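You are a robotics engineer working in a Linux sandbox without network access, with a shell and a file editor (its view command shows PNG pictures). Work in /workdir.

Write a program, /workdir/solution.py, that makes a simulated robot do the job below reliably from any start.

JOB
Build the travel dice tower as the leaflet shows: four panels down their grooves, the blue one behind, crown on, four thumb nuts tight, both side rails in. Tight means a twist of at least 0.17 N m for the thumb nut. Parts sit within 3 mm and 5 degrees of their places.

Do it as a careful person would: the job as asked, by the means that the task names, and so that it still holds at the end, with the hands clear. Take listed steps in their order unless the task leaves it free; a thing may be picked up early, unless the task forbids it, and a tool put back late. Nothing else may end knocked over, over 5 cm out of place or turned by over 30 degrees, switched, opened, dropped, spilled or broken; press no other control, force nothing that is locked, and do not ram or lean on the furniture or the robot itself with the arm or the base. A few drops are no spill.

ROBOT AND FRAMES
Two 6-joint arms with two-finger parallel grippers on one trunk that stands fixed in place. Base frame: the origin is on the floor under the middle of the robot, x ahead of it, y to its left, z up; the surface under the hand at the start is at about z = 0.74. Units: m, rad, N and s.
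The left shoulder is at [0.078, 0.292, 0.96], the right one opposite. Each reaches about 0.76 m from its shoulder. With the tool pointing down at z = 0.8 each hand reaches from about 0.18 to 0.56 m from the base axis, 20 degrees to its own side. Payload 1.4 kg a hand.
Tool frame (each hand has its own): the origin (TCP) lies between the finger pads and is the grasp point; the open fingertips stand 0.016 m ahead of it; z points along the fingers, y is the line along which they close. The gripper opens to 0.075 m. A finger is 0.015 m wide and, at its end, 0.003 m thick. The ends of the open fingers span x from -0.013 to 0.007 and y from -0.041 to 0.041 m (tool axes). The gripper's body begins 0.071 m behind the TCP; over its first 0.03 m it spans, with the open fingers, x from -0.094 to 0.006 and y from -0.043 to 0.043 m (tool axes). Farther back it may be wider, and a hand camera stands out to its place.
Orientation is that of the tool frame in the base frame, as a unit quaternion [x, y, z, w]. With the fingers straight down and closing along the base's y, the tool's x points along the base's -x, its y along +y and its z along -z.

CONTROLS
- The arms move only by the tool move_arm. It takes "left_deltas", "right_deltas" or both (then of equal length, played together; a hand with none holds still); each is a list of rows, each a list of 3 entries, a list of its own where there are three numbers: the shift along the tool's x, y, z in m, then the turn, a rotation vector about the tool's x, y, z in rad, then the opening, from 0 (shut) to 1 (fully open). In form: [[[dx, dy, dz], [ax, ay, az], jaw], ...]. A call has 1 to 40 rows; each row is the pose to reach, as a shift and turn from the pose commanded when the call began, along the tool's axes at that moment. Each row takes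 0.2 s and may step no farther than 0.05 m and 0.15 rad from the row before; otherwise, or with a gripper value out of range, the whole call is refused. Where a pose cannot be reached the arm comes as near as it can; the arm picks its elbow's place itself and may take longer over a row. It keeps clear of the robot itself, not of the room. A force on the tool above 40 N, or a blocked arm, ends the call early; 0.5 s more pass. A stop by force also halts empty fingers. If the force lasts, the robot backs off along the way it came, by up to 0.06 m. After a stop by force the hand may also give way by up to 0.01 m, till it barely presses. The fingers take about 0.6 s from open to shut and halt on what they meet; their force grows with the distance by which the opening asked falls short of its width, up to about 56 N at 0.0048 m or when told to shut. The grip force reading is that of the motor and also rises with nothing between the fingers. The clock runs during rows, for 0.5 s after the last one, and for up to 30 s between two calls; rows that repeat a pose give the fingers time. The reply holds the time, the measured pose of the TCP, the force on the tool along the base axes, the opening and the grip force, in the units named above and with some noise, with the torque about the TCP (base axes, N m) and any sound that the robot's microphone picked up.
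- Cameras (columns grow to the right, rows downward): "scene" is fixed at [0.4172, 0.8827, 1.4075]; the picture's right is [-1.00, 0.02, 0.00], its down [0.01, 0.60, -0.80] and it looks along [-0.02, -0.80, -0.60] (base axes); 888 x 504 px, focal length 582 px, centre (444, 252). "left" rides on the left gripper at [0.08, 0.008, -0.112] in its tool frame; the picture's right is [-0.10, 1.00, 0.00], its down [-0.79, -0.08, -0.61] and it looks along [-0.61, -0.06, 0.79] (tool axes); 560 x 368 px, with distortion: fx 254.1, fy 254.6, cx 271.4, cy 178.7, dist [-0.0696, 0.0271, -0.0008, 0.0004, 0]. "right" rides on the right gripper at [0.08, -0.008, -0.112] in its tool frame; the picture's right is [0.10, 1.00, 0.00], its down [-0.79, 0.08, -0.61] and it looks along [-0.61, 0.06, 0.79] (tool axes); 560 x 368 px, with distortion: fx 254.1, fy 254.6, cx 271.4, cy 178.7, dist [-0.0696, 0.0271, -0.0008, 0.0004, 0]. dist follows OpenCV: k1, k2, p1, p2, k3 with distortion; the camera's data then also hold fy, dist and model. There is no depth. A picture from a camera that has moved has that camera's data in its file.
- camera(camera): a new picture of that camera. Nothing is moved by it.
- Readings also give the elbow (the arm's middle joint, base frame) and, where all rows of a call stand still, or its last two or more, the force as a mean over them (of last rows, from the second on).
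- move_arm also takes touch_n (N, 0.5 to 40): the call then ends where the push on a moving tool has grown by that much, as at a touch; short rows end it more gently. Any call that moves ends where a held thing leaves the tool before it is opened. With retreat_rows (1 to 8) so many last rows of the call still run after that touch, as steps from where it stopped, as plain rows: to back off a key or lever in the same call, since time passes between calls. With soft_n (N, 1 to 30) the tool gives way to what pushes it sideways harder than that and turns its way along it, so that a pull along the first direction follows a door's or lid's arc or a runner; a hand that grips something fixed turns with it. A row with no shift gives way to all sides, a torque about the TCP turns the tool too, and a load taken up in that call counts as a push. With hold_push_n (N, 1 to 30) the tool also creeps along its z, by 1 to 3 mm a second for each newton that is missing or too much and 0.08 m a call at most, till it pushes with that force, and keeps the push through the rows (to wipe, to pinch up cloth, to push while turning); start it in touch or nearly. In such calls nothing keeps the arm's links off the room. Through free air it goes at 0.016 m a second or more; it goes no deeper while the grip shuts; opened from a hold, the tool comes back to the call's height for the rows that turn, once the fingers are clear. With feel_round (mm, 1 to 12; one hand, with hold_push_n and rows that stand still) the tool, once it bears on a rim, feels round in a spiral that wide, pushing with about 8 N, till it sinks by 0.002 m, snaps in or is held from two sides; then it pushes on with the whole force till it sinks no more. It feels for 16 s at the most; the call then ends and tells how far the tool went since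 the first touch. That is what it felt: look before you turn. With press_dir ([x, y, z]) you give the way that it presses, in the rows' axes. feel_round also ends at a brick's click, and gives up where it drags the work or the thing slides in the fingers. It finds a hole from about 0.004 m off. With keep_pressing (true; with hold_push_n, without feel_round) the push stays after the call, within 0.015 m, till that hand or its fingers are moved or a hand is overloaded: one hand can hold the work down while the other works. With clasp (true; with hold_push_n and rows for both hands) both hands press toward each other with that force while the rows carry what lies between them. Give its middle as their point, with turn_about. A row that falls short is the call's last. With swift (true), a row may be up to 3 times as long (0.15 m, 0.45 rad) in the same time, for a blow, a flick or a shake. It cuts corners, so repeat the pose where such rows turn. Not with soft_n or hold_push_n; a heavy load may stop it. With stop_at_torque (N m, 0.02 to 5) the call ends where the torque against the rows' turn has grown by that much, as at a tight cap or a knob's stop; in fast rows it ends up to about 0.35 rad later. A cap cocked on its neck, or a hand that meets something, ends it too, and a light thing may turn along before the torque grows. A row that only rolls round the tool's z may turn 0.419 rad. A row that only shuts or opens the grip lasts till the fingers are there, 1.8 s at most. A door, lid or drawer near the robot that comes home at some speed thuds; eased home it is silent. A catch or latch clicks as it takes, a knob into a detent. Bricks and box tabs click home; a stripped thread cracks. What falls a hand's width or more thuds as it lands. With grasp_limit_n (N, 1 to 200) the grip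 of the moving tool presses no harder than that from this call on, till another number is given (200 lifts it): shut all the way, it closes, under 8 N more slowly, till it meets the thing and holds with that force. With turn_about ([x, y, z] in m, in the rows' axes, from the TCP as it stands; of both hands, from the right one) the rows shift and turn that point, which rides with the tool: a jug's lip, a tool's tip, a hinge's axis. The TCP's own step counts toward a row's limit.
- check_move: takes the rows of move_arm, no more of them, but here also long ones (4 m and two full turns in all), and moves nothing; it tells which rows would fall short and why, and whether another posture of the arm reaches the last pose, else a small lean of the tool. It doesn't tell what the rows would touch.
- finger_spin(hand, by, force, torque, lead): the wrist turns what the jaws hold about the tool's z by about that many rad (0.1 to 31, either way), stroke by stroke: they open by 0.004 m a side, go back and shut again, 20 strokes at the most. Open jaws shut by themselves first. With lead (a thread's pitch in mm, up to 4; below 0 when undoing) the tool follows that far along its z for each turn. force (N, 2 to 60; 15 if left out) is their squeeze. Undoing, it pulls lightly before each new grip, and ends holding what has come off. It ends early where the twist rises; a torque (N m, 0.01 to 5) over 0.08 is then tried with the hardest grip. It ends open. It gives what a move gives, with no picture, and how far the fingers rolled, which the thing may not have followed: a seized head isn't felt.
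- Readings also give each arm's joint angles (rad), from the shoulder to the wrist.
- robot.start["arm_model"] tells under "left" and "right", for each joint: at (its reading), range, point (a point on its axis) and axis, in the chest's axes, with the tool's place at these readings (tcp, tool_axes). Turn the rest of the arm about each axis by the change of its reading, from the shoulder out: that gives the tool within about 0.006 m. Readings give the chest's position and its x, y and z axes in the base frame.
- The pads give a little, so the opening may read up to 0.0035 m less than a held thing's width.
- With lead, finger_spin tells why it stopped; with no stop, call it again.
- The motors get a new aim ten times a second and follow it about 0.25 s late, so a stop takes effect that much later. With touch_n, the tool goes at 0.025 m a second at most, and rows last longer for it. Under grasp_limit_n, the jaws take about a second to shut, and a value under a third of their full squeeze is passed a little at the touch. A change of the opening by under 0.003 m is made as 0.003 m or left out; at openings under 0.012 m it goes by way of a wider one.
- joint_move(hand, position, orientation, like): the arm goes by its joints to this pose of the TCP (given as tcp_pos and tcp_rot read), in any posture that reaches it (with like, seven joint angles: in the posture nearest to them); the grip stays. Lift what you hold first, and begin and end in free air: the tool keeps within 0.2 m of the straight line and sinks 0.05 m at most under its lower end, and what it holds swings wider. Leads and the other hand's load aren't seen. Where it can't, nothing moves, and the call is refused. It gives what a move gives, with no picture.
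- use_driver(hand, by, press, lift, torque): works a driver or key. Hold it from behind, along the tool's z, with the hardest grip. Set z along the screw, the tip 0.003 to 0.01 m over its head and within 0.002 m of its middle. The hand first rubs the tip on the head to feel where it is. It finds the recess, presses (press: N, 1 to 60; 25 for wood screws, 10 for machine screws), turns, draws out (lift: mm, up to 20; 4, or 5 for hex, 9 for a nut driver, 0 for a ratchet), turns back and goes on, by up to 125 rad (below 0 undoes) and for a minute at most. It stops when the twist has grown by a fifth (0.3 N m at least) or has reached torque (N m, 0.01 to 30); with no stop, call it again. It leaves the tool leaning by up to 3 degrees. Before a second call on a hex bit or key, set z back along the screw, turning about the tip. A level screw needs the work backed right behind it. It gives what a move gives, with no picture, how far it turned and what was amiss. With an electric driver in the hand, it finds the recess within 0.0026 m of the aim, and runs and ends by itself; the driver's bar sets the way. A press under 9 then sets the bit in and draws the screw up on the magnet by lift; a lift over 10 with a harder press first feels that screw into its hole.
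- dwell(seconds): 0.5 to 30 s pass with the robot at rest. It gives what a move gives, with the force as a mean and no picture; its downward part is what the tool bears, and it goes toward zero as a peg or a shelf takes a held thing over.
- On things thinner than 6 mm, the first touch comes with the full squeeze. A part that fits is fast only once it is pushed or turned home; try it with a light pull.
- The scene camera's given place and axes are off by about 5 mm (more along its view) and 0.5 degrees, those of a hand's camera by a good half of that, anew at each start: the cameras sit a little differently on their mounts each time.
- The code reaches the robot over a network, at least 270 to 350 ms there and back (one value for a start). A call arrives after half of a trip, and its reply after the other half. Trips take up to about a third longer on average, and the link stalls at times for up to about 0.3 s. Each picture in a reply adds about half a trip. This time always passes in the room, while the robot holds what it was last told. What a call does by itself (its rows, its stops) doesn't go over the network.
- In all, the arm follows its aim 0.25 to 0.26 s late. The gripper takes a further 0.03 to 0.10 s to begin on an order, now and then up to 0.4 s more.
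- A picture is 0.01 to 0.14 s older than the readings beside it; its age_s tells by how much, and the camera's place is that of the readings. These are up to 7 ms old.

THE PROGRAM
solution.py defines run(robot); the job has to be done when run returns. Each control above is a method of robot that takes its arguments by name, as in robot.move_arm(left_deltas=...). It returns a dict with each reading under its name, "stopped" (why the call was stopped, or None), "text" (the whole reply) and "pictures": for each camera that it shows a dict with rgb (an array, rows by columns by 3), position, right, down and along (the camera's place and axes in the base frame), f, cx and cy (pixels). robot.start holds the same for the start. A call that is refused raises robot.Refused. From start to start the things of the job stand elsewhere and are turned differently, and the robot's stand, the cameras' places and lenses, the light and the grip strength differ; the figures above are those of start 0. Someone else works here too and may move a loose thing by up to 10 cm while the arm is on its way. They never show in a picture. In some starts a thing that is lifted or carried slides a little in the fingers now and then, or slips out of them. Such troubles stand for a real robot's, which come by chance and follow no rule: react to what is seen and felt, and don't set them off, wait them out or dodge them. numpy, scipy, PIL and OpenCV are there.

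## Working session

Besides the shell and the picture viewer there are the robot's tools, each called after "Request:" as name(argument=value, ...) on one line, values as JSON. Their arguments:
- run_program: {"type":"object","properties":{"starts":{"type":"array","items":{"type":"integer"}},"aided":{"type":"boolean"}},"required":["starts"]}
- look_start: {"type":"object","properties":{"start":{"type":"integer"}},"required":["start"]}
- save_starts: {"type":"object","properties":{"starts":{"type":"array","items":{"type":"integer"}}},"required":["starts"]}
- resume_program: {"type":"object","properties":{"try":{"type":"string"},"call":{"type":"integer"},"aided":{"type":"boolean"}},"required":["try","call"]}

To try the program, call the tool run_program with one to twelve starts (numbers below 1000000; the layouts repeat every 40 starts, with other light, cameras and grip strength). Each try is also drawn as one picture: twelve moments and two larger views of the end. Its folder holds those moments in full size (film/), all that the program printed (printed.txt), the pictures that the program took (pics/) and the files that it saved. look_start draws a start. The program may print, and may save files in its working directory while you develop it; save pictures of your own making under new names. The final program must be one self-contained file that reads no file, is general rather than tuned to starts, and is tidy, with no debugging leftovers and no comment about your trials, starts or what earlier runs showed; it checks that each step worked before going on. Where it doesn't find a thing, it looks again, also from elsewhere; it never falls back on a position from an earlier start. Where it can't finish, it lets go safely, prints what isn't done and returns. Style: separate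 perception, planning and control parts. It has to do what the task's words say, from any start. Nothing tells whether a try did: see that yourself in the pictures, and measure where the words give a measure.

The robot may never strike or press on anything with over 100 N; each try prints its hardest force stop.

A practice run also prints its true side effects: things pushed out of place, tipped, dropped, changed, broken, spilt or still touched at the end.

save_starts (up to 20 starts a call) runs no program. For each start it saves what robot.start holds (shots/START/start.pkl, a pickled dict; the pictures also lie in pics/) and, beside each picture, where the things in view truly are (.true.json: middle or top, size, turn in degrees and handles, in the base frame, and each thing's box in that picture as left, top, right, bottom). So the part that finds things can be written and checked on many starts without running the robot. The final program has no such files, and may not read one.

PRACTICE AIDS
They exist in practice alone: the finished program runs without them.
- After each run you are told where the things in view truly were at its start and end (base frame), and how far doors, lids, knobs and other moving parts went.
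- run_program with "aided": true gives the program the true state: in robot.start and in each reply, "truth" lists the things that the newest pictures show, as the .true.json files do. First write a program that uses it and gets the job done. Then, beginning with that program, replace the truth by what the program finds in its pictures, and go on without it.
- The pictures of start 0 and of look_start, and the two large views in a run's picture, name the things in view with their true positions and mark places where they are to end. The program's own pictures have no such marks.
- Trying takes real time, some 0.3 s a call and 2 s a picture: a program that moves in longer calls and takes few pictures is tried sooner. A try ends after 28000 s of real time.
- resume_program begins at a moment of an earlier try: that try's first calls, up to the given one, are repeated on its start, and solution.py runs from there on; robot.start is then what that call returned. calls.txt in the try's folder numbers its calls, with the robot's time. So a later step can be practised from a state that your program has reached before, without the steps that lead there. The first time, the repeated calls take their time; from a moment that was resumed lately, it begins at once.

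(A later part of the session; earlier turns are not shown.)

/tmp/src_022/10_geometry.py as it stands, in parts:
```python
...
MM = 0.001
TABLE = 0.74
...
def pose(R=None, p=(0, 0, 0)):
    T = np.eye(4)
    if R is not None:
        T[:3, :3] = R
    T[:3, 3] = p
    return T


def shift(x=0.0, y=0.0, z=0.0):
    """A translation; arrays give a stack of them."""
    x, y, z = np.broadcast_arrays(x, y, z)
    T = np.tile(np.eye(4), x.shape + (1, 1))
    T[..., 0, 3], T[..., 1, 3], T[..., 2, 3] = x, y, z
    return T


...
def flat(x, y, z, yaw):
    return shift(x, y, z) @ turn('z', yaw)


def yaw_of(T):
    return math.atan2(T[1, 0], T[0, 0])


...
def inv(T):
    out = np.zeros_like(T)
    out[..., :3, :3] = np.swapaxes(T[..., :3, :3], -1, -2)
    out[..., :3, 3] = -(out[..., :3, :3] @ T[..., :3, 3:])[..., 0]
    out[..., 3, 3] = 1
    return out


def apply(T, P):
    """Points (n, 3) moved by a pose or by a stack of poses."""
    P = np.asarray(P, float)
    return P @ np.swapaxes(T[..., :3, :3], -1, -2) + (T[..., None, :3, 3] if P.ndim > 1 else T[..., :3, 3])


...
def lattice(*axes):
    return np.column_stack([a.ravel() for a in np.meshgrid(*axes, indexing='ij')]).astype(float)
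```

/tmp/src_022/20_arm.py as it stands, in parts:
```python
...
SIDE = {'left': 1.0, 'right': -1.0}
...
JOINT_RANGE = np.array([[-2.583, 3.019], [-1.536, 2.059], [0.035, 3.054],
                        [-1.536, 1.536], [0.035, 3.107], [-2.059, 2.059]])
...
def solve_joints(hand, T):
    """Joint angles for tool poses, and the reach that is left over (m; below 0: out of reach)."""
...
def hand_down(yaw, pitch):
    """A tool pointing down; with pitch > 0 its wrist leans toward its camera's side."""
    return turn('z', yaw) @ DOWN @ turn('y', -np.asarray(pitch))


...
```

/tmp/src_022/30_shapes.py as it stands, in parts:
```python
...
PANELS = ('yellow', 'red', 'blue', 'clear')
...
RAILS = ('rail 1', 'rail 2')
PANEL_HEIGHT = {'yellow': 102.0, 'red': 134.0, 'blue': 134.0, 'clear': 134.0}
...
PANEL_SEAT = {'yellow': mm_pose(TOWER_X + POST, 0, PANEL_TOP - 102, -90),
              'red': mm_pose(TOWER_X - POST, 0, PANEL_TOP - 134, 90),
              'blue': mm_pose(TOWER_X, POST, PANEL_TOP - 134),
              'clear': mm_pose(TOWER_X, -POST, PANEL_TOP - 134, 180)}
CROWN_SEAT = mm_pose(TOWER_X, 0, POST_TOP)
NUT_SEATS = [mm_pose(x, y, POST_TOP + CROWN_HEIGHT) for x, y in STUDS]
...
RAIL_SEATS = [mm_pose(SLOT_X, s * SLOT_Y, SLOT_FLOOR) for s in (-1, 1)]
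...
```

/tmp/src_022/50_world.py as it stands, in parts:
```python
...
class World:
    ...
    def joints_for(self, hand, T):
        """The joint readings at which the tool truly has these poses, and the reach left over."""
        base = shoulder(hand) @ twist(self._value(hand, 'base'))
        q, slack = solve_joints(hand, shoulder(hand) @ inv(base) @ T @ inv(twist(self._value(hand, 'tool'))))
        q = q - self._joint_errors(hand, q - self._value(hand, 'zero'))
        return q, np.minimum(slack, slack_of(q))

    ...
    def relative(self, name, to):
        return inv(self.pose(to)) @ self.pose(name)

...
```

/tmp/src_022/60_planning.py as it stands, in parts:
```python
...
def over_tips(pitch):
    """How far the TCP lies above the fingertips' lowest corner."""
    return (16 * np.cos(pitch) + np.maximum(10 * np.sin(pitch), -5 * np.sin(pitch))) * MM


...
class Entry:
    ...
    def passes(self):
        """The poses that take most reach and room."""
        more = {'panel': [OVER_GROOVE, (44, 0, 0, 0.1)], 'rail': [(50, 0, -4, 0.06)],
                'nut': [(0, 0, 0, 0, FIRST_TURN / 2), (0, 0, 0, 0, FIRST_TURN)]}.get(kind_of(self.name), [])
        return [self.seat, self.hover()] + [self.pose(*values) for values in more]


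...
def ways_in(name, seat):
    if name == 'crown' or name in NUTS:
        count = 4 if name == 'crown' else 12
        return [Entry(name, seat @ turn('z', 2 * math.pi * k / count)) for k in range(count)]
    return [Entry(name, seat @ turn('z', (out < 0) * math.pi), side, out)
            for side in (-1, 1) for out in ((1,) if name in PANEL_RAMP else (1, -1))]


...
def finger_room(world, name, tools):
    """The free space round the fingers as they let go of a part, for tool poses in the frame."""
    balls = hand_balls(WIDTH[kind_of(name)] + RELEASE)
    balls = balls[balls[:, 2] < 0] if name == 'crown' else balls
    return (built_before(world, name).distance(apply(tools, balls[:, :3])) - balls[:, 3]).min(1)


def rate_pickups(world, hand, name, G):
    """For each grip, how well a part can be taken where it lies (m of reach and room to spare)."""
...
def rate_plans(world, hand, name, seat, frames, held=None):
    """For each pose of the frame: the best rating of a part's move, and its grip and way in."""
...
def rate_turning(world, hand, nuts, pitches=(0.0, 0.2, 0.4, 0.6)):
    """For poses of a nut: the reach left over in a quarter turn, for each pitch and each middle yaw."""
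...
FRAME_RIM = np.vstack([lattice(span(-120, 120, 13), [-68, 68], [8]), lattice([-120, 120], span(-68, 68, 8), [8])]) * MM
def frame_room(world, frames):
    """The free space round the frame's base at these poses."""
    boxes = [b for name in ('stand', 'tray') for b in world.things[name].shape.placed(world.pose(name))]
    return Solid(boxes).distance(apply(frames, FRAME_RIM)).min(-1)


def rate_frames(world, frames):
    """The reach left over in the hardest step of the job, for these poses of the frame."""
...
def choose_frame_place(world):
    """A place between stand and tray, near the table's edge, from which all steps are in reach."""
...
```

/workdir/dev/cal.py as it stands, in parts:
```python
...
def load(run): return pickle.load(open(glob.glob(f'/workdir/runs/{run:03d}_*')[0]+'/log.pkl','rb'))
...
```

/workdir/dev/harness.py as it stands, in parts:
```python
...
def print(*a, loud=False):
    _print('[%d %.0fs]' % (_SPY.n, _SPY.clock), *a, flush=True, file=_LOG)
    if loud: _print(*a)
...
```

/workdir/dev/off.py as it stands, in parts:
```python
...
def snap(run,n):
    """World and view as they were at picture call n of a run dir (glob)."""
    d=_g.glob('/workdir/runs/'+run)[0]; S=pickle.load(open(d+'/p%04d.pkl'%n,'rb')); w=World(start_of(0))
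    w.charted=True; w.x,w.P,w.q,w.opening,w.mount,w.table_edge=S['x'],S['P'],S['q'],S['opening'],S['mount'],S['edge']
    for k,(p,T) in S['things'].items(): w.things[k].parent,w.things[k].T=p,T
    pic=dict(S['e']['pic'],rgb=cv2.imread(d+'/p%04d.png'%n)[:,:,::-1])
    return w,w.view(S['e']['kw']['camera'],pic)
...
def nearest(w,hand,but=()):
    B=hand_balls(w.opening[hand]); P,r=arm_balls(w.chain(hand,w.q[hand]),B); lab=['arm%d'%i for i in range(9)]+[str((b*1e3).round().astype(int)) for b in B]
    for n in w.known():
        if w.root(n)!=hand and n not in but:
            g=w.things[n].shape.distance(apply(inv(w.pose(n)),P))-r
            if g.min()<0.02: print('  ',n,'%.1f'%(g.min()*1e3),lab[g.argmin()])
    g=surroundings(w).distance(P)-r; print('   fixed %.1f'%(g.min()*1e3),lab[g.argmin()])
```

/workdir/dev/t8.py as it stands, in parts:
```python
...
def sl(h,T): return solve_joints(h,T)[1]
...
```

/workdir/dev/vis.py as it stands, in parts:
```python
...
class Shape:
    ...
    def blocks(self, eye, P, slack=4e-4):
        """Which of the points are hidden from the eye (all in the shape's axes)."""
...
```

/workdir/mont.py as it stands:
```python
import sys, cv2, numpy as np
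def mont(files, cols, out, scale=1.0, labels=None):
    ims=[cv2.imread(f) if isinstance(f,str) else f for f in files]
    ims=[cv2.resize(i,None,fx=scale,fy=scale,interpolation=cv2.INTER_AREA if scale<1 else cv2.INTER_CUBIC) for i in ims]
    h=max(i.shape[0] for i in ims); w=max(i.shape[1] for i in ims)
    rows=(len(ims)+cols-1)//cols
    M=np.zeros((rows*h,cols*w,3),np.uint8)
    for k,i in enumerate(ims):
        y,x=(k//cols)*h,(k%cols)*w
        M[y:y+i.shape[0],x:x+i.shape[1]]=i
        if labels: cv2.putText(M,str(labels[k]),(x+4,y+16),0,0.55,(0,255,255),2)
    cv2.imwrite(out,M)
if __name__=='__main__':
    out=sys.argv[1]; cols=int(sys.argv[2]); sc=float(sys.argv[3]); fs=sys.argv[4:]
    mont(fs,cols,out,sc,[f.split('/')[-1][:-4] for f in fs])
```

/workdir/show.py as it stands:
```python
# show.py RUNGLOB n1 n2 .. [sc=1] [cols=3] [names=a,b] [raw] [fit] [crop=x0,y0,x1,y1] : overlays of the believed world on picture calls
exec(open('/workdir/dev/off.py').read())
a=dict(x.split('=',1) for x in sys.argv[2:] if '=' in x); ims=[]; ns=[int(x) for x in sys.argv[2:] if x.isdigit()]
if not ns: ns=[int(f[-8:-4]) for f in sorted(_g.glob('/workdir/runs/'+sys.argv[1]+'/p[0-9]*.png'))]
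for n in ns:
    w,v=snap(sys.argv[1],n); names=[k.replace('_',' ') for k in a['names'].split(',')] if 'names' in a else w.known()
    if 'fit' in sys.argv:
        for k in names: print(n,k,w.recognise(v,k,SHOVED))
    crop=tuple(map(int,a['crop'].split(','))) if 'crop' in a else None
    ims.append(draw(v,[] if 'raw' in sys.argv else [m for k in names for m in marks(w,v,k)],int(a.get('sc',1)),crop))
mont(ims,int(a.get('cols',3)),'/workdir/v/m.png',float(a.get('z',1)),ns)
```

View /workdir/v/m.png

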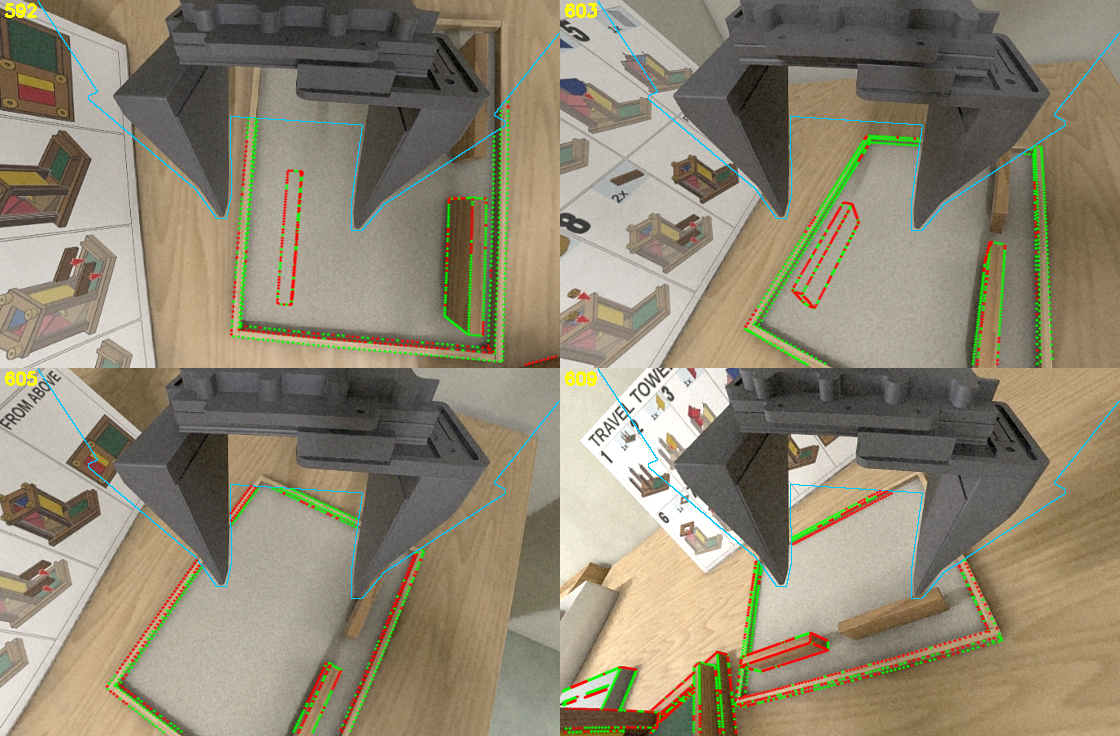

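```bash
cd /workdir; cat dev/off.py; python - <<'E'
import cv2
im=cv2.imread('/workdir/runs/023_start65/p0288.png')[:,:,::-1]
print(im[250:270:3,274:300:4].reshape(-1,21))
E
python show.py 023_start57 18 20 22 cols=3
```

```text
# offline helpers: exec this file
import glob as _g, sys, pickle, time, os
for _f in sorted(_g.glob('/workdir/src/*.py')): exec(compile(open(_f).read(),_f,'exec'))
sys.path[:0]=['/workdir','/workdir/dev']
from mont import mont
np.set_printoptions(precision=3,suppress=True,linewidth=190)
def draw(view, items, sc=2, crop=None, gamma=0.7):
    im=(255*np.clip(view.rgb[:,:,::-1]*1.1,0,1)**gamma).astype(np.uint8)
    im[(cv2.dilate(view.free,np.ones((3,3),np.uint8))-view.free)>0]=(255,200,0)
    im=cv2.resize(im,None,fx=sc,fy=sc,interpolation=cv2.INTER_CUBIC)
    for uv,col in items:
        for u,v in (uv+0.5)*sc-0.5:
            if abs(u)<9999 and abs(v)<9999: cv2.circle(im,(int(round(u*16)),int(round(v*16))),11,col,-1,cv2.LINE_AA,4)
    if crop: im=im[crop[1]*sc:crop[3]*sc,crop[0]*sc:crop[2]*sc]
    return np.ascontiguousarray(im[::-1,::-1])
def marks(w,view,name,C=None,shape=None):
    f=w.fitter(view,name,shape); P,D,uv,n,sh=f.outline(w.expect(view.hand,name)[0] if C is None else C)
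    if not len(P): return []
    off,wt=view.nearest_edges(uv,n,2); g=(abs(off)<0.7)&(wt>0)
    return [(uv[g],(0,255,0)),(uv[~g],(0,0,255))]
def overlay(w,view,names=None,**kw): return draw(view,[m for n in (names or w.known()) for m in marks(w,view,n)],**kw)
def start_of(s): return pickle.load(open(f'/workdir/shots/{s}/start.pkl','rb'))
def snap(run,n):
    """World and view as they were at picture call n of a run dir (glob)."""
    d=_g.glob('/workdir/runs/'+run)[0]; S=pickle.load(open(d+'/p%04d.pkl'%n,'rb')); w=World(start_of(0))
    w.charted=True; w.x,w.P,w.q,w.opening,w.mount,w.table_edge=S['x'],S['P'],S['q'],S['opening'],S['mount'],S['edge']
    for k,(p,T) in S['things'].items(): w.things[k].parent,w.things[k].T=p,T
    pic=dict(S['e']['pic'],rgb=cv2.imread(d+'/p%04d.png'%n)[:,:,::-1])
    return w,w.view(S['e']['kw']['camera'],pic)
def at_call(run,pic,n):
    """World of picture call `pic` with the arms as read after call n."""
    w,v=snap(run,pic); d=_g.glob('/workdir/runs/'+run)[0]
    e=[e for e in pickle.load(open(d+'/calls.pkl','rb')) if e['n']==n][0]['r']
    for h in SIDE: w.q[h]=np.delete(e[h+'_joint angles'],2); w.opening[h]=e[h+'_grip_width']
    return w
def nearest(w,hand,but=()):
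    B=hand_balls(w.opening[hand]); P,r=arm_balls(w.chain(hand,w.q[hand]),B); lab=['arm%d'%i for i in range(9)]+[str((b*1e3).round().astype(int)) for b in B]
    for n in w.known():
        if w.root(n)!=hand and n not in but:
            g=w.things[n].shape.distance(apply(inv(w.pose(n)),P))-r
            if g.min()<0.02: print('  ',n,'%.1f'%(g.min()*1e3),lab[g.argmin()])
    g=surroundings(w).distance(P)-r; print('   fixed %.1f'%(g.min()*1e3),lab[g.argmin()])
[[63 52 40 61 51 38 58 47 33 54 41 24 58 44 28 54 41 26 52 39 22]
 [27 33 24 27 34 25 27 34 24 28 32 22 29 32 21 29 32 21 32 32 22]
 [24 31 22 25 31 23 25 32 24 24 31 23 24 31 22 23 30 21 20 28 19]
 [23 25 18 23 25 17 20 25 17 20 24 17 21 25 17 19 25 17 16 23 16]
 [27 19 11 25 16  8 23 14  6 26 17  6 25 16  6 28 21 10 25 20 11]
 [20 10  4 27 17  7 26 15  5 29 18  7 29 17  7 23 13  2 26 15  5]
 [18  9  4 18  9  2 25 15  4 26 15  5 26 15  5 27 16  6 24 12  4]]
```

View /workdir/v/m.png

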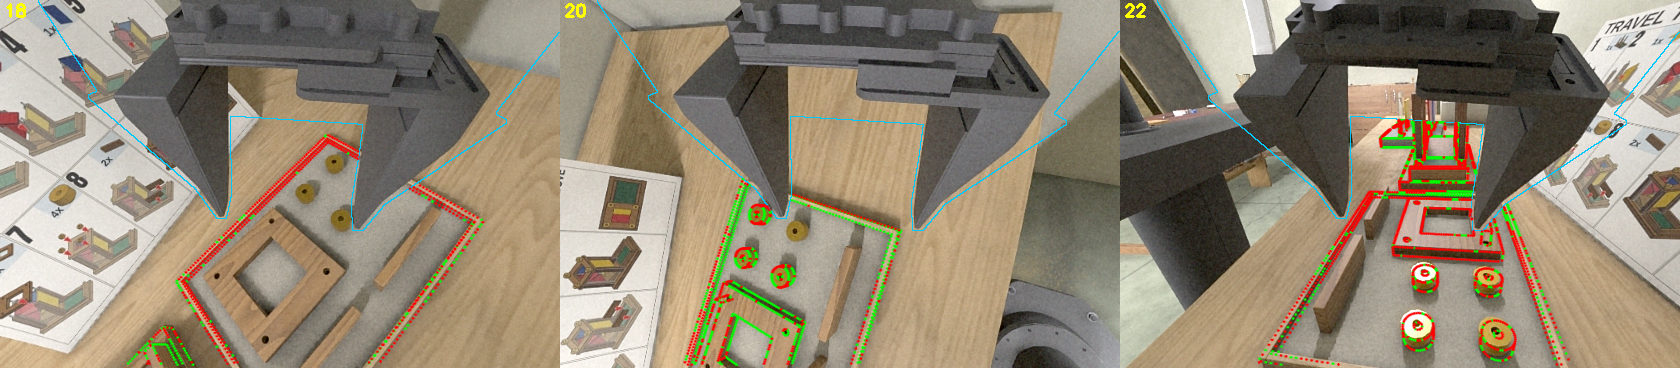

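```bash
cd /workdir; python - <<'E'
import cv2
im=cv2.imread('/workdir/runs/023_start65/p0288.png')[::-1,::-1,::-1]
print(im[250:274:3,274:302:4].reshape(-1,21))
E
grep -E "see . (yellow|red|blue|clear|crown|nut|rail).* True" runs/0{11,12,13,23}_*/log.txt | awk '{for(i=1;i<=NF;i++) if($i=="moved" && ($(i+1)>3.5 || $(i+2)>3)) print}' | cut -c1-170 | head -50
```

```text
[[177 174 146 229 231 215 229 230 206 228 230 189 228 230 163 228 225 140
  213 204 129]
 [229 231 217 229 231 213 229 230 203 226 224 184 230 230 160 228 223 133
  227 214 114]
 [229 230 215 229 231 209 217 212 178  47  27   0 123 114  56 229 222 130
  227 210 108]
 [229 230 212 228 230 204 206 199 161  51  30   0  84  68  14 227 219 123
  227 207 103]
 [227 230 207 229 231 199 231 232 185 211 203 140 227 222 140 229 217 118
  228 205  99]
 [233 231 200 228 230 188 229 230 170 229 230 152 228 224 131 229 214 112
  226 203  98]
 [ 81  65  27 231 227 177 229 231 161 229 227 142 228 219 124 228 211 109
  183 161  84]
 [ 66  48  15  58  39   0 173 166 106 181 172 108 201 189 112  78  59   6
   58  40   9]]
runs/011_start0/log.txt:[100 240s]   see r red True (0.69 n250 c0.7 s20) moved 5.2 1.2 0.2s
runs/011_start0/log.txt:[139 304s]   see l blue True (0.54 n170 c0.5 s58) moved 2.6 3.3 0.2s
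runs/011_start0/log.txt:[142 313s]   see r blue True (0.76 n188 c1.0 s32) moved 4.5 1.2 0.1s
runs/011_start33/log.txt:[109 265s]   see l yellow True (0.59 n169 c1.0 s18) moved 6.2 1.5 0.1s
runs/011_start33/log.txt:[122 300s]   see r red True (0.70 n288 c1.0 s18) moved 6.0 0.2 0.2s
runs/011_start33/log.txt:[166 385s]   see r blue True (0.75 n143 c1.0 s12) moved 5.9 0.6 0.3s
runs/012_start0/log.txt:[99 258s]   see r red True (0.83 n206 c0.9 s23) moved 3.6 0.8 0.2s
runs/012_start0/log.txt:[126 319s]   see r blue True (0.77 n199 c1.0 s11) moved 5.6 1.1 0.1s
runs/012_start0/log.txt:[141 351s]   see l blue True (0.79 n50 c1.0 s18) moved 7.0 0.2 0.1s
runs/012_start11/log.txt:[54 156s]   see r yellow True (0.84 n123 c1.0 s47) moved 10.8 3.2 0.1s
runs/012_start11/log.txt:[79 206s]   see l red True (0.73 n224 c0.7 s9) moved 4.3 0.6 0.2s
runs/012_start11/log.txt:[96 246s]   see l red True (0.81 n140 c0.9 s14) moved 4.0 0.6 0.1s
runs/012_start12/log.txt:[68 198s]   see r yellow True (0.62 n147 c1.0 s14) moved 3.9 0.4 0.2s
runs/012_start33/log.txt:[99 265s]   see l red True (0.73 n122 c0.9 s13) moved 4.3 0.6 0.1s
runs/013_start0/log.txt:[80 205s]   see r red True (0.88 n220 c1.0 s23) moved 3.8 1.1 0.2s
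runs/013_start0/log.txt:[108 266s]   see r blue True (0.89 n179 c1.0 s9) moved 5.6 1.0 0.1s
runs/013_start0/log.txt:[135 324s]   see l clear True (0.74 n124 c1.0 s7) moved 3.6 0.7 0.2s
runs/013_start11/log.txt:[50 140s]   see r yellow True (0.76 n179 c0.9 s75) moved 6.2 2.9 0.1s
runs/013_start11/log.txt:[73 185s]   see l red True (0.69 n223 c0.7 s8) moved 4.4 0.6 0.2s
runs/013_start11/log.txt:[76 195s]   see r red True (0.78 n196 c1.0 s58) moved 6.9 2.1 0.2s
runs/013_start12/log.txt:[60 168s]   see r yellow True (0.60 n153 c0.7 s21) moved 3.7 1.0 0.1s
runs/013_start12/log.txt:[86 229s]   see r red True (0.86 n211 c1.0 s12) moved 3.7 0.5 0.2s
runs/013_start12/log.txt:[111 282s]   see l blue True (0.83 n151 c0.9 s10) moved 4.5 1.1 0.2s
runs/013_start12/log.txt:[114 292s]   see r blue True (0.68 n135 c1.0 s9) moved 4.8 1.1 0.1s
runs/013_start33/log.txt:[115 311s]   see r blue True (0.87 n148 c1.0 s13) moved 4.7 0.9 0.3s
runs/023_start43/log.txt:[82 218s]   see l red True (0.62 n206 c0.7 s6) moved 3.7 0.6 0.2s
runs/023_start43/log.txt:[114 294s]   see r blue True (0.74 n177 c1.0 s8) moved 5.3 0.9 0.2s
runs/023_start43/log.txt:[589 1358s]   see r rail 1 True (0.37 n94 c0.8 s6) (0.56 n45 c0.8 s112) (0.75 n52 c0.9 s187) moved 28.2 0.9 0.7s
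runs/023_start57/log.txt:[53 150s]   see r yellow True (0.83 n189 c1.0 s20) moved 3.6 1.1 0.2s
runs/023_start57/log.txt:[105 261s]   see l blue True (0.82 n132 c0.8 s11) moved 5.0 0.8 0.2s
runs/023_start57/log.txt:[108 273s]   see r blue True (0.70 n178 c1.0 s14) moved 4.0 0.8 0.1s
runs/023_start65/log.txt:[129 309s]   see l blue True (0.90 n155 c0.9 s6) moved 3.8 0.8 0.2s
runs/023_start65/log.txt:[133 326s]   see r blue True (0.76 n188 c1.0 s8) moved 4.3 1.1 0.2s
runs/023_start65/log.txt:[604 1365s]   see r rail 1 True (0.22 n156 c0.0 s2) (0.83 n117 c1.0 s56) moved 7.9 0.2 0.4s
```

```bash
cd /workdir; cat dev/t8.py | head -40; cat dev/t10.py | head -40; cat dev/lay.py | head -20
```

```text
exec(open('/workdir/dev/off.py').read()); from lay import things
# feasibility of frame poses, nominal arms
def ideal(s):
    w=World(start_of(s)); w.charted=True; tr=things(s)
    for n,k in (('frame','tower frame'),('stand','panel stand'),('tray','fittings tray')):
        t=tr[k][0]; w.put(n,None,flat(*t['centre'][:2],TABLE,np.radians(t['yaw'])),sd6(1,1,1,1))
    for p in PANELS: w.put(p,'stand',IN_STAND[p],sd6(1,1,1,1))
    for names,k in ((('crown',),'square crown'),(NUTS,'thumb nut'),(RAILS,'side rail')):
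        for n,t in zip(names,tr[k]): w.put(n,None,flat(*t['centre'][:2],TABLE+.006,np.radians(t['yaw'])),sd6(1,1,1,1))
    return w
def sl(h,T): return solve_joints(h,T)[1]
def grid(*a): return lattice(*a).T
def tipz(p): return 16*np.cos(p)+np.where(p>0,10*np.sin(p),-5*np.sin(p))
def clear(shape_list,G,opening):
    B=hand_balls(opening); P=apply(G,B[:,:3]); return (Solid(shape_list).distance(P)-B[:,3]).min(1)
FR=frame_shape(); fr=FR.boxes+[box((x-3,x+3),(y-3,y+3),(150,174)) for x,y in STUDS]
def tower(k): return fr+[b for p in PANELS[:k] for b in panel_boxes(p,PANEL_SEAT[p])]
def analyse(w,Fs):
    out={}
    for k,p in enumerate(PANELS):
        x,yaw,pit=grid([-20,-10,0,10,20],[0,np.pi],np.arange(-.9,.91,.15))
        G=shift(x*MM,0,(PANEL_HEIGHT[p]-5)*MM)@hand_down(yaw,pit)
        pick=np.minimum(sl('left',w.pose(p)@G),sl('left',shift(0,0,.04)@w.pose(p)@G))
        best=np.full(len(Fs),-1.)
        for flip in ((0,) if k<2 else (0,np.pi)):
            S=PANEL_SEAT[p]@turn('z',flip); ok=(clear(tower(k),S@G,.02)>.002)&(pick>.01)
            if not ok.any(): continue
            up=shift(0,0,(PANEL_HEIGHT[p]+12)*MM)
            v=np.minimum(sl('left',Fs[:,None]@S@G[ok]),sl('left',Fs[:,None]@up@S@G[ok]))
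            best=np.maximum(best,np.minimum(v,pick[ok]).max(1))
        out[p]=best
    full=tower(4)+crown_shape().placed(CROWN_SEAT)
    b,yaw,pit=grid(np.arange(4)*np.pi/2,[0,np.pi],np.arange(-.45,.46,.15))
    G=turn('z',b)@shift(0,.045,(1.5+tipz(pit))*MM)@hand_down(yaw,pit)
    pick=sl('right',w.pose('crown')@G); best=np.full(len(Fs),-1.)
    for k in range(4):
        best=np.maximum(best,np.minimum(sl('right',Fs[:,None]@shift(0,0,.03)@CROWN_SEAT@turn('z',k*np.pi/2)@G),pick).max(1))
    out['crown']=best
    yaws=np.radians(np.arange(0,360,10))
    for h,pits in (('right',(0,)),('right',(-.35,0,.35)),('left',(0,)),('left',(-.35,0,.35))):
exec(open('/workdir/dev/t8.py').read().split("def sl(")[0])
for s in map(int,sys.argv[1:]):
    w=ideal(s); w.table_edge=w.pose('tray')[0,3]-.205; t0=time.time()
    F=choose_frame_place(w); t1=time.time(); w.things['frame'].T=F
    for p in PANELS: w.put(p,'frame',PANEL_SEAT[p],sd6(1,1,1,1))
    txt='%2d F %.3f %.3f %4d r%3d |'%(s,F[0,3],F[1,3],np.degrees(yaw_of(F)),1000*rate_frames(w,F[None])[0])
    for n,h,S in [('crown','right',CROWN_SEAT)]+[(n,'right',S) for n,S in zip(NUTS,NUT_SEATS)]+[(n,'right',S) for n,S in zip(RAILS,RAIL_SEATS)]:
        r,p=rate_plans(w,h,n,S,F[None]); G=p[0][0] if p[0] else np.eye(4)
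        txt+=' %s %3d p%3d'%(n[:2],max(1000*r[0],-99),np.degrees(np.arctan2(G[2,0],-G[2,2]))*-1)
        if n in NUTS: txt+=' (%.1f %.1f)'%tuple(choose_stroke(w,h,S)[0] for h in SIDE)
        w.put(n,'frame',S,sd6(1,1,1,1))
    print(txt,'%.1fs %.1fs'%(t1-t0,time.time()-t1),flush=True)
import json,pickle,numpy as np
def things(s):
    out={}
    for c in ('scene','left','right'):
        for t in json.load(open(f'/workdir/shots/{s}/pics/000_{c}.true.json'))['things']:
            l=out.setdefault(t['name'],[])
            if not any(np.allclose(t['centre'],u['centre']) for u in l): l.append(t)
    return out
if __name__=='__main__':
  for s in range(40):
    t=things(s); f=lambda n:'(%.2f %5.2f %4d)'%(*t[n][0]['centre'][:2],t[n][0]['yaw']) if n in t else '-'
    print(s,'stand',f('panel stand'),'frame',f('tower frame'),'tray',f('fittings tray'),'crown',f('square crown'),'nuts',' '.join('%.2f,%.2f'%tuple(n['centre'][:2]) for n in t['thumb nut']))
```

```bash
cd /workdir; awk '/===== fit the rail 1/,/steer/' runs/023_start43/log.txt | cut -c1-170 | head -20;  awk '/===== fit the rail 1/,/steer/' runs/023_start65/log.txt | cut -c1-170 | head -8; python - <<'E'
import pickle
for s,rng in ((43,range(580,600)),(65,range(600,612))):
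  L=pickle.load(open('runs/023_start%d/calls.pkl'%s,'rb'))
  for e in L:
    t=e['r'].get('truth')
    if e['n'] in rng: print(s,e['n'],e['f'],e['r'].get('right_tcp_pos'),e['r'].get('right_grip_width'),[(x['centre'],x['yaw'],x['tilt']) for x in t or [] if 'rail' in x['name']] if e['f']=='camera' else '')
E
python show.py 023_start43 582 589 cols=2
```

```text
[580 1340s] ===== fit the rail 1
[582 1346s]   see r rail 1 True (0.68 n100 c1.0 s14) moved 1.1 0.0 0.2s
[587 1356s] gripped rail 1 0.009 [0.0001 0.0004 0.0003 0.0043 0.0034 0.0047]
[589 1358s]   see r rail 1 True (0.37 n94 c0.8 s6) (0.56 n45 c0.8 s112) (0.75 n52 c0.9 s187) moved 28.2 0.9 0.7s
[593 1371s]   see l crown True (0.80 n187 c1.0 s3) moved 0.1 0.1 0.3s
[593 1371s]   see l frame True (0.82 n648 c1.0 s3) moved 0.2 0.1 0.1s
[593 1371s]   see l rail 1 True (0.80 n66 c1.0 s5) moved 1.0 0.6 0.1s
[594 1371s]   see r frame True (0.58 n562 c0.7 s9) moved 0.3 0.0 0.4s
[594 1371s]   see r rail 1 True (0.70 n53 c1.0 s1) moved 0.1 0.1 0.0s
[594 1371s] watch [49.1687  0.8779 29.7438  0.0522  0.0006 -0.0007] doubt 0.83
[596 1375s]   see l crown True (0.77 n187 c1.0 s1) moved 0.0 0.0 0.0s
[596 1375s]   see l frame True (0.81 n575 c1.0 s2) moved 0.0 0.0 0.1s
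[596 1375s]   see l rail 1 True (0.79 n55 c1.0 s2) moved 0.5 0.1 0.2s
[597 1375s]   see r frame True (0.57 n515 c0.6 s7) moved 0.1 0.0 0.4s
[597 1375s]   see r rail 1 True (0.68 n31 c1.0 s1) moved 0.1 0.1 0.0s
[597 1375s] watch [44.2211  1.0138  9.8672  0.0669 -0.003   0.0011] doubt 0.71
[600 1384s] steer [46.   -0.   -5.8   0.06] -> [45.6767 -0.2431 -4.6103  0.0595  0.0025 -0.0011] [0.0, -2.3, 0.5]
[602 1360s] ===== fit the rail 1
[604 1365s]   see r rail 1 True (0.22 n156 c0.0 s2) (0.83 n117 c1.0 s56) moved 7.9 0.2 0.4s
[609 1375s] gripped rail 1 0.0089 [ 0.0006 -0.0003  0.     -0.0011 -0.0013  0.0013]
[611 1377s]   see r rail 1 True (0.86 n92 c1.0 s13) moved 1.7 1.5 0.2s
[615 1389s]   see l crown True (0.83 n267 c1.0 s1) moved 0.1 0.0 0.3s
[615 1389s]   see l frame True (0.71 n661 c0.8 s1) moved 0.1 0.0 0.1s
[615 1389s]   see l rail 1 True (0.65 n25 c1.0 s5) moved 2.6 0.4 0.1s
[616 1389s]   see r frame True (0.82 n474 c1.0 s12) moved 0.2 0.0 0.4s
43 580 move_arm [0.2808, -0.4003, 0.9994] 0.0301 
43 581 move_arm [0.4313, -0.2196, 0.8259] 0.075 
43 582 camera None None [([0.445, -0.296, 0.761], -82.0, 0), ([0.427, -0.171, 0.761], -82.0, 0)]
43 583 move_arm [0.4323, -0.2149, 0.7981] 0.0297 
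43 584 move_arm [0.4289, -0.2025, 0.7777] 0.0297 
43 585 move_arm [0.4282, -0.1966, 0.7738] 0.0297 
43 586 move_arm [0.4286, -0.197, 0.773] 0.0297 
43 587 move_arm [0.428, -0.1965, 0.7722] 0.009 
43 588 move_arm [0.4257, -0.1971, 0.8018] 0.009 
43 589 camera None None [([0.445, -0.296, 0.761], -82.0, 0), ([0.424, -0.171, 0.79], -82.0, 1)]
43 590 move_arm [0.4259, -0.197, 0.8018] 0.009 
43 591 move_arm [0.2807, -0.0126, 0.8156] 0.009 
43 592 move_arm [0.2807, -0.0127, 0.8156] 0.009 
43 593 camera None None [([0.445, -0.296, 0.761], -82.0, 0), ([0.282, 0.014, 0.804], -92.0, 3)]
43 594 camera None None [([0.445, -0.296, 0.761], -82.0, 0), ([0.282, 0.014, 0.804], -92.0, 3)]
43 595 move_arm [0.2818, -0.0084, 0.7962] 0.009 
43 596 camera None None [([0.445, -0.296, 0.761], -82.0, 0), ([0.283, 0.018, 0.785], -92.0, 4)]
43 597 camera None None [([0.445, -0.296, 0.761], -82.0, 0), ([0.283, 0.018, 0.785], -92.0, 4)]
43 598 move_arm [0.2798, -0.0087, 0.7891] 0.009 
43 599 move_arm [0.2796, -0.0101, 0.7886] 0.009 
65 600 camera None None [([0.268, -0.316, 0.761], -106.0, 0), ([0.302, -0.195, 0.761], -106.0, 0)]
65 601 move_arm [0.2812, -0.3996, 1.0014] 0.03 
65 602 move_arm [0.2812, -0.3996, 1.0014] 0.03 
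65 603 move_arm [0.2773, -0.3291, 0.8277] 0.0747 
65 604 camera None None [([0.268, -0.316, 0.761], -106.0, 0), ([0.302, -0.195, 0.761], -106.0, 0)]
65 605 move_arm [0.2671, -0.3204, 0.7998] 0.03 
65 606 move_arm [0.2709, -0.3097, 0.7826] 0.03 
65 607 move_arm [0.2712, -0.3038, 0.7746] 0.03 
65 608 move_arm [0.2726, -0.3061, 0.7745] 0.03 
65 609 move_arm [0.2723, -0.3059, 0.7745] 0.0089 
65 610 move_arm [0.2707, -0.3056, 0.8086] 0.0089 
65 611 camera None None [([0.268, -0.316, 0.795], -105.0, 1), ([0.302, -0.195, 0.761], -106.0, 0)]
```

View /workdir/v/m.png

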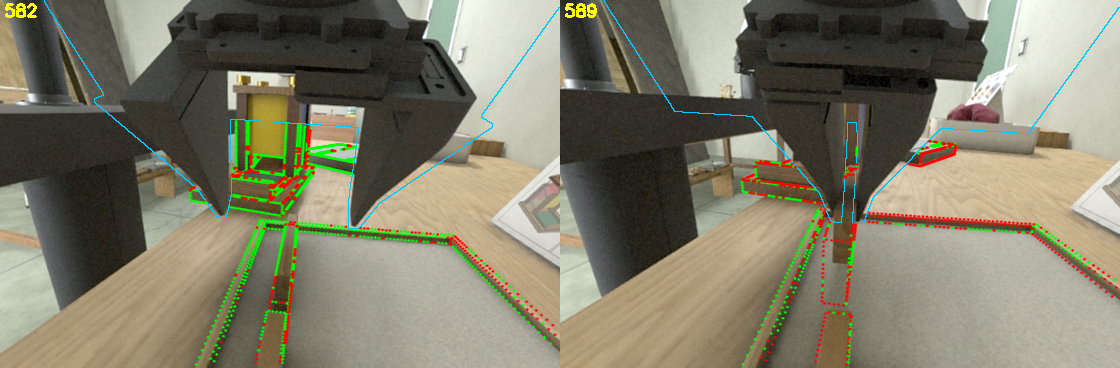

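```bash
cd /workdir; cat > dev/t12.py <<'E'
exec(open('/workdir/dev/t8.py').read().split("def sl(")[0])
w,v=snap('023_start42',22)
print('edge',w.table_edge,'stand',w.pose('stand')[:2,3],np.degrees(yaw_of(w.pose('stand'))),'tray',w.pose('tray')[:2,3],np.degrees(yaw_of(w.pose('tray'))))
F=choose_frame_place(w); print(F[:2,3],np.degrees(yaw_of(F)),rate_frames(w,F[None]),frame_room(w,F[None]))
def table(w,F):
    out=[rate_plans(w,'left',n,PANEL_SEAT[n],F[None])[0][0] for n in PANELS]+[rate_plans(w,'right','crown',CROWN_SEAT,F[None])[0][0]]
    out+=[rate_plans(w,'right',n,s,F[None])[0][0] for n,s in zip(RAILS,RAIL_SEATS)]
    out+=[max(rate_turning(w,h,F[None]@s).max() for h in SIDE) for s in NUT_SEATS]
    return (np.array(out)*1e3).round()
print(table(w,F))
w2,v=snap('023_start42',99); F2=w2.pose('frame'); print(F2[:2,3],np.degrees(yaw_of(F2)))
r,p=rate_plans(w2,'left','blue',PANEL_SEAT['blue'],F2[None]); G,way=p[0]; print(r,G[:3,3],np.degrees(np.arctan2(G[2,0],-G[2,2])),way.side,way.out, [round(1e3*w2.joints_for('left',F2@T@G)[1],1) for T in way.passes()])
w3,v=snap('023_start42',111); F3=w3.pose('frame'); H=inv(w3.relative('blue','left'))
r,p=rate_plans(w3,'left','blue',PANEL_SEAT['blue'],F3[None],H); G,way=p[0]; print(r,G[:3,3],way.side,way.out,[round(1e3*w3.joints_for('left',F3@T@G)[1],1) for T in way.passes()])
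print(w3.joints_for('left',F3@way.passes()[2]@G)[0], JOINT_RANGE.T)
E
python dev/t12.py; python dev/lay.py | awk '{print}' | cut -c1-100 | sort -k9 | head -42
```

```text
edge None stand [0.491 0.192] -91.01965297937495 tray [ 0.502 -0.388] 86.33617089115037
2 stand (0.49  0.20  -90) frame (0.46 -0.09    4) tray (0.51 -0.38  -92) crown (0.53 -0.32  -92) nut
15 stand (0.44  0.21  -94) frame (0.52 -0.09   -6) tray (0.49 -0.37  -90) crown (0.51 -0.32  -90) nu
4 stand (0.48  0.35 -101) frame (0.49  0.09   11) tray (0.48 -0.22  -82) crown (0.50 -0.16  -82) nut
9 stand (0.47  0.40  -89) frame (0.46  0.16   14) tray (0.49 -0.18  -96) crown (0.52 -0.13  -96) nut
10 stand (0.39  0.40  -90) frame (0.38  0.12   21) tray (0.42 -0.17  -91) crown (0.44 -0.12  -91) nu
13 stand (0.46  0.34  -78) frame (0.45  0.09   21) tray (0.50 -0.23  -90) crown (0.52 -0.17  -90) nu
33 stand (0.49  0.34  -84) frame (0.54  0.06   31) tray (0.54 -0.23  -91) crown (0.55 -0.16  -91) nu
16 stand (0.39  0.25  -90) frame (0.35 -0.02   49) tray (0.41 -0.31  -88) crown (0.43 -0.26  -88) nu
7 stand (0.34  0.35  -90) frame (0.32  0.08   65) tray (0.35 -0.23  -90) crown (0.37 -0.17  -90) nut
31 stand (0.35  0.31  -92) frame (0.34  0.04   96) tray (0.39 -0.26  -90) crown (0.42 -0.20   76) nu
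37 stand (0.34  0.29  -85) frame (0.41 -0.02  -11) tray (0.40 -0.28  -93) crown (0.42 -0.23  -93) nu
21 stand (0.43  0.33  -78) frame (0.39  0.06  -17) tray (0.46 -0.23  -78) crown (0.47 -0.17  -78) nu
0 stand (0.43  0.40  -92) frame (0.44  0.12  -27) tray (0.46 -0.17  -95) crown (0.49 -0.12  -95) nut
14 stand (0.38  0.34  -78) frame (0.40  0.08  -28) tray (0.42 -0.23  -91) crown (0.44 -0.17  -91) nu
22 stand (0.39  0.34  -85) frame (0.34  0.07  -44) tray (0.39 -0.23  -92) crown (0.42 -0.18  -92) nu
38 stand (0.43  0.25  -91) frame (0.38 -0.02  -66) tray (0.44 -0.33  -93) crown (0.46 -0.28  -93) nu
24 stand (0.39  0.35  -90) frame (0.37  0.08  -72) tray (0.39 -0.23  -94) crown (0.42 -0.17  -94) nu
30 stand (0.37  0.40  -92) frame (0.33  0.12  -75) tray (0.41 -0.18  -84) crown (0.43 -0.13  -84) nu
27 stand (0.40  0.35  -89) frame (0.48  0.08  -76) tray (0.46 -0.21  -88) crown (0.48 -0.16  -88) nu
35 stand (0.48  0.18  -84) frame (0.51 -0.09  -78) tray (0.50 -0.38  -90) crown (0.52 -0.32  -90) nu
12 stand (0.40  0.26 -101) frame (0.45 -0.02  -89) tray (0.43 -0.33  -88) crown (0.45 -0.27  -88) nu
17 stand (0.46  0.40  -94) frame (0.53  0.12  -92) tray (0.52 -0.18  -93) crown (0.54 -0.13  -93) nu
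28 stand (0.39  0.25  -90) frame (0.41 -0.02  104) tray (0.38 -0.33  -84) crown (0.40 -0.28  -84) nu
29 stand (0.44  0.35  -90) frame (0.41  0.07  129) tray (0.46 -0.22  -91) crown (0.48 -0.17  -91) nu
32 stand (0.47  0.31  -90) frame (0.46  0.04  135) tray (0.51 -0.26  -95) crown (0.54 -0.21  -95) nu
23 stand (0.42  0.25  -91) frame (0.43 -0.01  148) tray (0.45 -0.32  -88) crown (0.48 -0.28  -87) nu
19 stand (0.33  0.34  -93) frame (0.35  0.06  158) tray (0.36 -0.22  -84) crown (0.38 -0.17  -84) nu
20 stand (0.37  0.29  -95) frame (0.36 -0.01  164) tray (0.41 -0.28  -87) crown (0.43 -0.23  -87) nu
25 stand (0.29  0.29  -89) frame (0.32  0.03  165) tray (0.35 -0.27 -106) crown (0.39 -0.23 -106) nu
39 stand (0.44  0.39  -79) frame (0.39  0.18  180) tray (0.43 -0.18  -91) crown (0.45 -0.12  -91) nu
6 stand (0.36  0.31  -99) frame (0.39  0.03 -114) tray (0.40 -0.28  -92) crown (0.43 -0.22  -92) nut
8 stand (0.44  0.25  -90) frame (0.45 -0.02 -117) tray (0.46 -0.32  -90) crown (0.48 -0.27  -90) nut
18 stand (0.37  0.23  -83) frame (0.38 -0.04 -141) tray (0.40 -0.33  -90) crown (0.42 -0.27  -90) nu
11 stand (0.32  0.24  -91) frame (0.33 -0.03 -159) tray (0.34 -0.31  -85) crown (0.36 -0.26  -85) nu
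5 stand (0.47  0.24  -96) frame (0.52 -0.03 -162) tray (0.50 -0.33  -84) crown (0.52 -0.28  -84) nut
26 stand (0.43  0.20  -89) frame (0.44 -0.05 -163) tray (0.45 -0.37  -86) crown (0.47 -0.31  -86) nu
3 stand (0.47  0.36 -117) frame (0.51  0.08 -169) tray (0.51 -0.22  -82) crown (0.52 -0.17  -82) nut
34 stand (0.48  0.33  -82) frame (0.47  0.05 -172) tray (0.50 -0.23  -86) crown (0.52 -0.18  -86) nu
36 stand (0.48  0.28  -82) frame (0.52  0.03 -174) tray (0.50 -0.28  -89) crown (0.52 -0.23  -89) nu
1 stand (0.35  0.28  -99) frame (0.41 -0.02 -175) tray (0.39 -0.28  -89) crown (0.41 -0.23  -89) nutTraceback (most recent call last):
  File "/workdir/dev/t12.py", line 4, in <module>
    F=choose_frame_place(w); print(F[:2,3],np.degrees(yaw_of(F)),rate_frames(w,F[None]),frame_room(w,F[None]))
  File "/workdir/src/60_planning.py", line 374, in choose_frame_place
    frames[:, 0, 3] = max(world.table_edge + 4 * MM, 0.225) + back - apply(frames, FRAME_RIM)[..., 0].min(1)
                          ~~~~~~~~~~~~~~~~~^~~~~~~~
TypeError: unsupported operand type(s) for +: 'NoneType' and 'float'
```

```bash
cd /workdir; ls runs/023_start42/p00*.png | head -14 | xargs -n1 basename | tr '\n' ' '; sed -i "s/snap('023_start42',22)/snap('023_start42',$(ls runs/023_start42/p00*.png | xargs -n1 basename | sed 's/p0*//;s/.png//' | awk '$1>22' | head -1))/" dev/t12.py; python dev/t12.py
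```

```text
p0002.png p0004.png p0005.png p0007.png p0010.png p0012.png p0015.png p0017.png p0019.png p0022.png p0025.png p0042.png p0044.png p0050.png edge 0.28039785098290837 stand [0.491 0.192] -90.84016896243331 tray [ 0.502 -0.388] 86.27553744615467
[ 0.402 -0.066] -100.0 [-0.] [0.023]
[ 19.  17.  -3.  37.  39.  38.  38. 109.  60. 114.  95.]
[ 0.399 -0.068] -99.54983769613749
[-0.008] [0.007 0.    0.13 ] 22.918311805232936 -1 1 [np.float64(18.7), np.float64(-3.9), np.float64(-6.1), np.float64(4.3)]
[-0.008] [ 0.008 -0.     0.128] -1 1 [np.float64(17.0), np.float64(-5.6), np.float64(-7.9), np.float64(8.6)]
[0.468 0.658 0.912 1.34  1.141 2.036] [[-2.583 -1.536  0.035 -1.536  0.035 -2.059]
 [ 3.019  2.059  3.054  1.536  3.107  2.059]]
```

```bash
cd /workdir; cat > dev/t13.py <<'E'
exec(open('/workdir/dev/t8.py').read().split("def sl(")[0])
w,v=snap('023_start42',99)
name='blue'
x, yaw, pitch = lattice([-28*MM,0,28*MM], [0,math.pi], np.arange(-1.2, 1.45, 0.2)).T
G = shift(x, 0, PANEL_HEIGHT[name] * MM - 21 * MM + over_tips(pitch)) @ hand_down(yaw, pitch)
pick=rate_pickups(w,'left',name,G); raw=w.joints_for('left',w.pose(name)@G)[1]
Fs=[]
for yw in (-120,-100,-80):
    F=flat(0,-0.066,TABLE,np.radians(yw)); F[0,3]=0.284-apply(F,FRAME_RIM)[:,0].min(); Fs.append(F); print(yw,F[:2,3],frame_room(w,F[None]))
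for k in range(len(G)):
    if x[k]!=0: continue
    row=[]
    for F in Fs:
        row.append(max(min(w.joints_for('left',F@np.array(way.passes())@G[k])[1].min(),8*min(finger_room(w,name,T@G[k:k+1])[0] for T in way.passes())) for way in ways_in(name,PANEL_SEAT[name])))
    print('%3d %4.1f %4.1f | pick %4d raw %4d |'%(x[k]*1e3,yaw[k],pitch[k],pick[k]*1e3,raw[k]*1e3),(np.array(row)*1e3).round())
E
python dev/t13.py
```

```text
-120 [ 0.403 -0.066] [0.007]
-100 [ 0.372 -0.066] [0.028]
-80 [ 0.372 -0.066] [0.014]
  0  0.0 -1.2 | pick -100 raw  -88 | [-93. -53. -88.]
  0  0.0 -1.0 | pick  -74 raw  -62 | [-68. -68. -68.]
  0  0.0 -0.8 | pick  -58 raw  -45 | [-72. -72. -72.]
  0  0.0 -0.6 | pick  -47 raw  -35 | [-53. -26. -47.]
  0  0.0 -0.4 | pick  -39 raw  -27 | [-62.  -6. -48.]
  0  0.0 -0.2 | pick  -34 raw    3 | [-76. -39. -58.]
  0  0.0 -0.0 | pick  -31 raw   13 | [-90. -57. -56.]
  0  0.0  0.2 | pick  -21 raw   17 | [-105.  -54.  -30.]
  0  0.0  0.4 | pick  -14 raw   20 | [-93. -31.  13.]
  0  0.0  0.6 | pick  -15 raw   20 | [-79.   1.  53.]
  0  0.0  0.8 | pick  -23 raw   12 | [-68.  33.  95.]
  0  0.0  1.0 | pick  -52 raw   -6 | [-69.  52.  52.]
  0  0.0  1.2 | pick  -77 raw  -64 | [-99.  -1.  -1.]
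  0  0.0  1.4 | pick -129 raw -116 | [-134.  -56.  -56.]
  0  3.1 -1.2 | pick  -69 raw  -56 | [-93. -53. -88.]
  0  3.1 -1.0 | pick  -33 raw   -8 | [-68. -68. -68.]
  0  3.1 -0.8 | pick  -11 raw   13 | [-72. -72. -72.]
  0  3.1 -0.6 | pick   -2 raw   22 | [-53. -26. -47.]
  0  3.1 -0.4 | pick    0 raw   24 | [-62.  -6. -48.]
  0  3.1 -0.2 | pick   -2 raw   24 | [-76. -39. -58.]
  0  3.1 -0.0 | pick   -7 raw   23 | [-90. -57. -56.]
  0  3.1  0.2 | pick  -23 raw   17 | [-105.  -54.  -30.]
  0  3.1  0.4 | pick  -42 raw    3 | [-93. -31.  13.]
  0  3.1  0.6 | pick  -50 raw  -18 | [-79.   1.  53.]
  0  3.1  0.8 | pick  -63 raw  -51 | [-68.  33.  95.]
  0  3.1  1.0 | pick  -83 raw  -71 | [-69.  52.  52.]
  0  3.1  1.2 | pick -113 raw -102 | [-99.  -1.  -1.]
  0  3.1  1.4 | pick -159 raw -148 | [-134.  -56.  -56.]
```

```bash
cd /workdir; cat > dev/t13b.py <<'E'
exec(open('/workdir/dev/t8.py').read().split("def sl(")[0])
w,v=snap('023_start42',99)
name='blue'; print(w.pose(name)[:3,3])
for yaw,pitch in ((0,0),(0,.4),(0,.6),(math.pi,-.4)):
    G = shift(0, 0, PANEL_HEIGHT[name] * MM - 21 * MM + over_tips(pitch)) @ hand_down(yaw, pitch)
    T=w.pose(name)@G
    for up in (0,.02,.045):
        q,s=w.joints_for('left',shift(0,0,up)@T); print(yaw,pitch,up,q,round(s*1e3),round(1e3*solve_joints('left',shift(0,0,up)@T)[1]))
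    w.q['left']=w.joints_for('left',T)[0]; nearest(w,'left',[name])
print({k[1]:w.x[b] for k,b in w.blocks.items() if k[0]=='left'})
E
python dev/t13b.py
```

```text
[0.546 0.249 0.748]
0 0 0 [ 0.18   1.018  0.719  1.427  1.587 -1.467] 14 16
0 0 0.02 [ 0.18   1.045  0.588  1.531  1.587 -1.467] 1 6
0 0 0.045 [ 0.18   1.163  0.253  1.747  1.587 -1.467] -32 -30
   fixed 53.3 arm0
0 0.4 0 [ 0.042  0.953  0.813  1.379  1.187 -1.601] 20 22
0 0.4 0.02 [ 0.042  0.969  0.703  1.472  1.187 -1.601] 10 14
0 0.4 0.045 [ 0.042  1.034  0.476  1.634  1.187 -1.601] -15 -8
   fixed 52.5 [  88    0 -122   33]
0 0.6 0 [-0.026  0.966  0.818  1.395  0.986 -1.678] 20 22
0 0.6 0.02 [-0.026  0.979  0.715  1.486  0.986 -1.678] 7 12
0 0.6 0.045 [-0.026  1.034  0.51   1.637  0.986 -1.678] -15 -9
   fixed 33.1 [  88    0 -122   33]
3.141592653589793 -0.4 0 [-0.129  1.     0.872  1.345  1.183  1.356] 25 24
3.141592653589793 -0.4 0.02 [-0.129  0.999  0.796  1.423  1.183  1.356] 17 19
3.141592653589793 -0.4 0.045 [-0.128  1.016  0.663  1.538  1.183  1.356] 0 2
   fixed 8.7 [-48 -49 -55  13]
{'base': array([ 0.   ,  0.001, -0.003, -0.   , -0.005, -0.   ]), 'zero': array([ 0.017,  0.001, -0.015, -0.008, -0.012,  0.077]), 'play': array([-0., -0., -0.,  0., -0., -0.]), 'sag': array([0.   , 0.008]), 'tool': array([ 0.001, -0.001, -0.   , -0.   , -0.001, -0.   ]), 'mount': array([ 0.002,  0.001, -0.001, -0.001,  0.002,  0.004])}
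```

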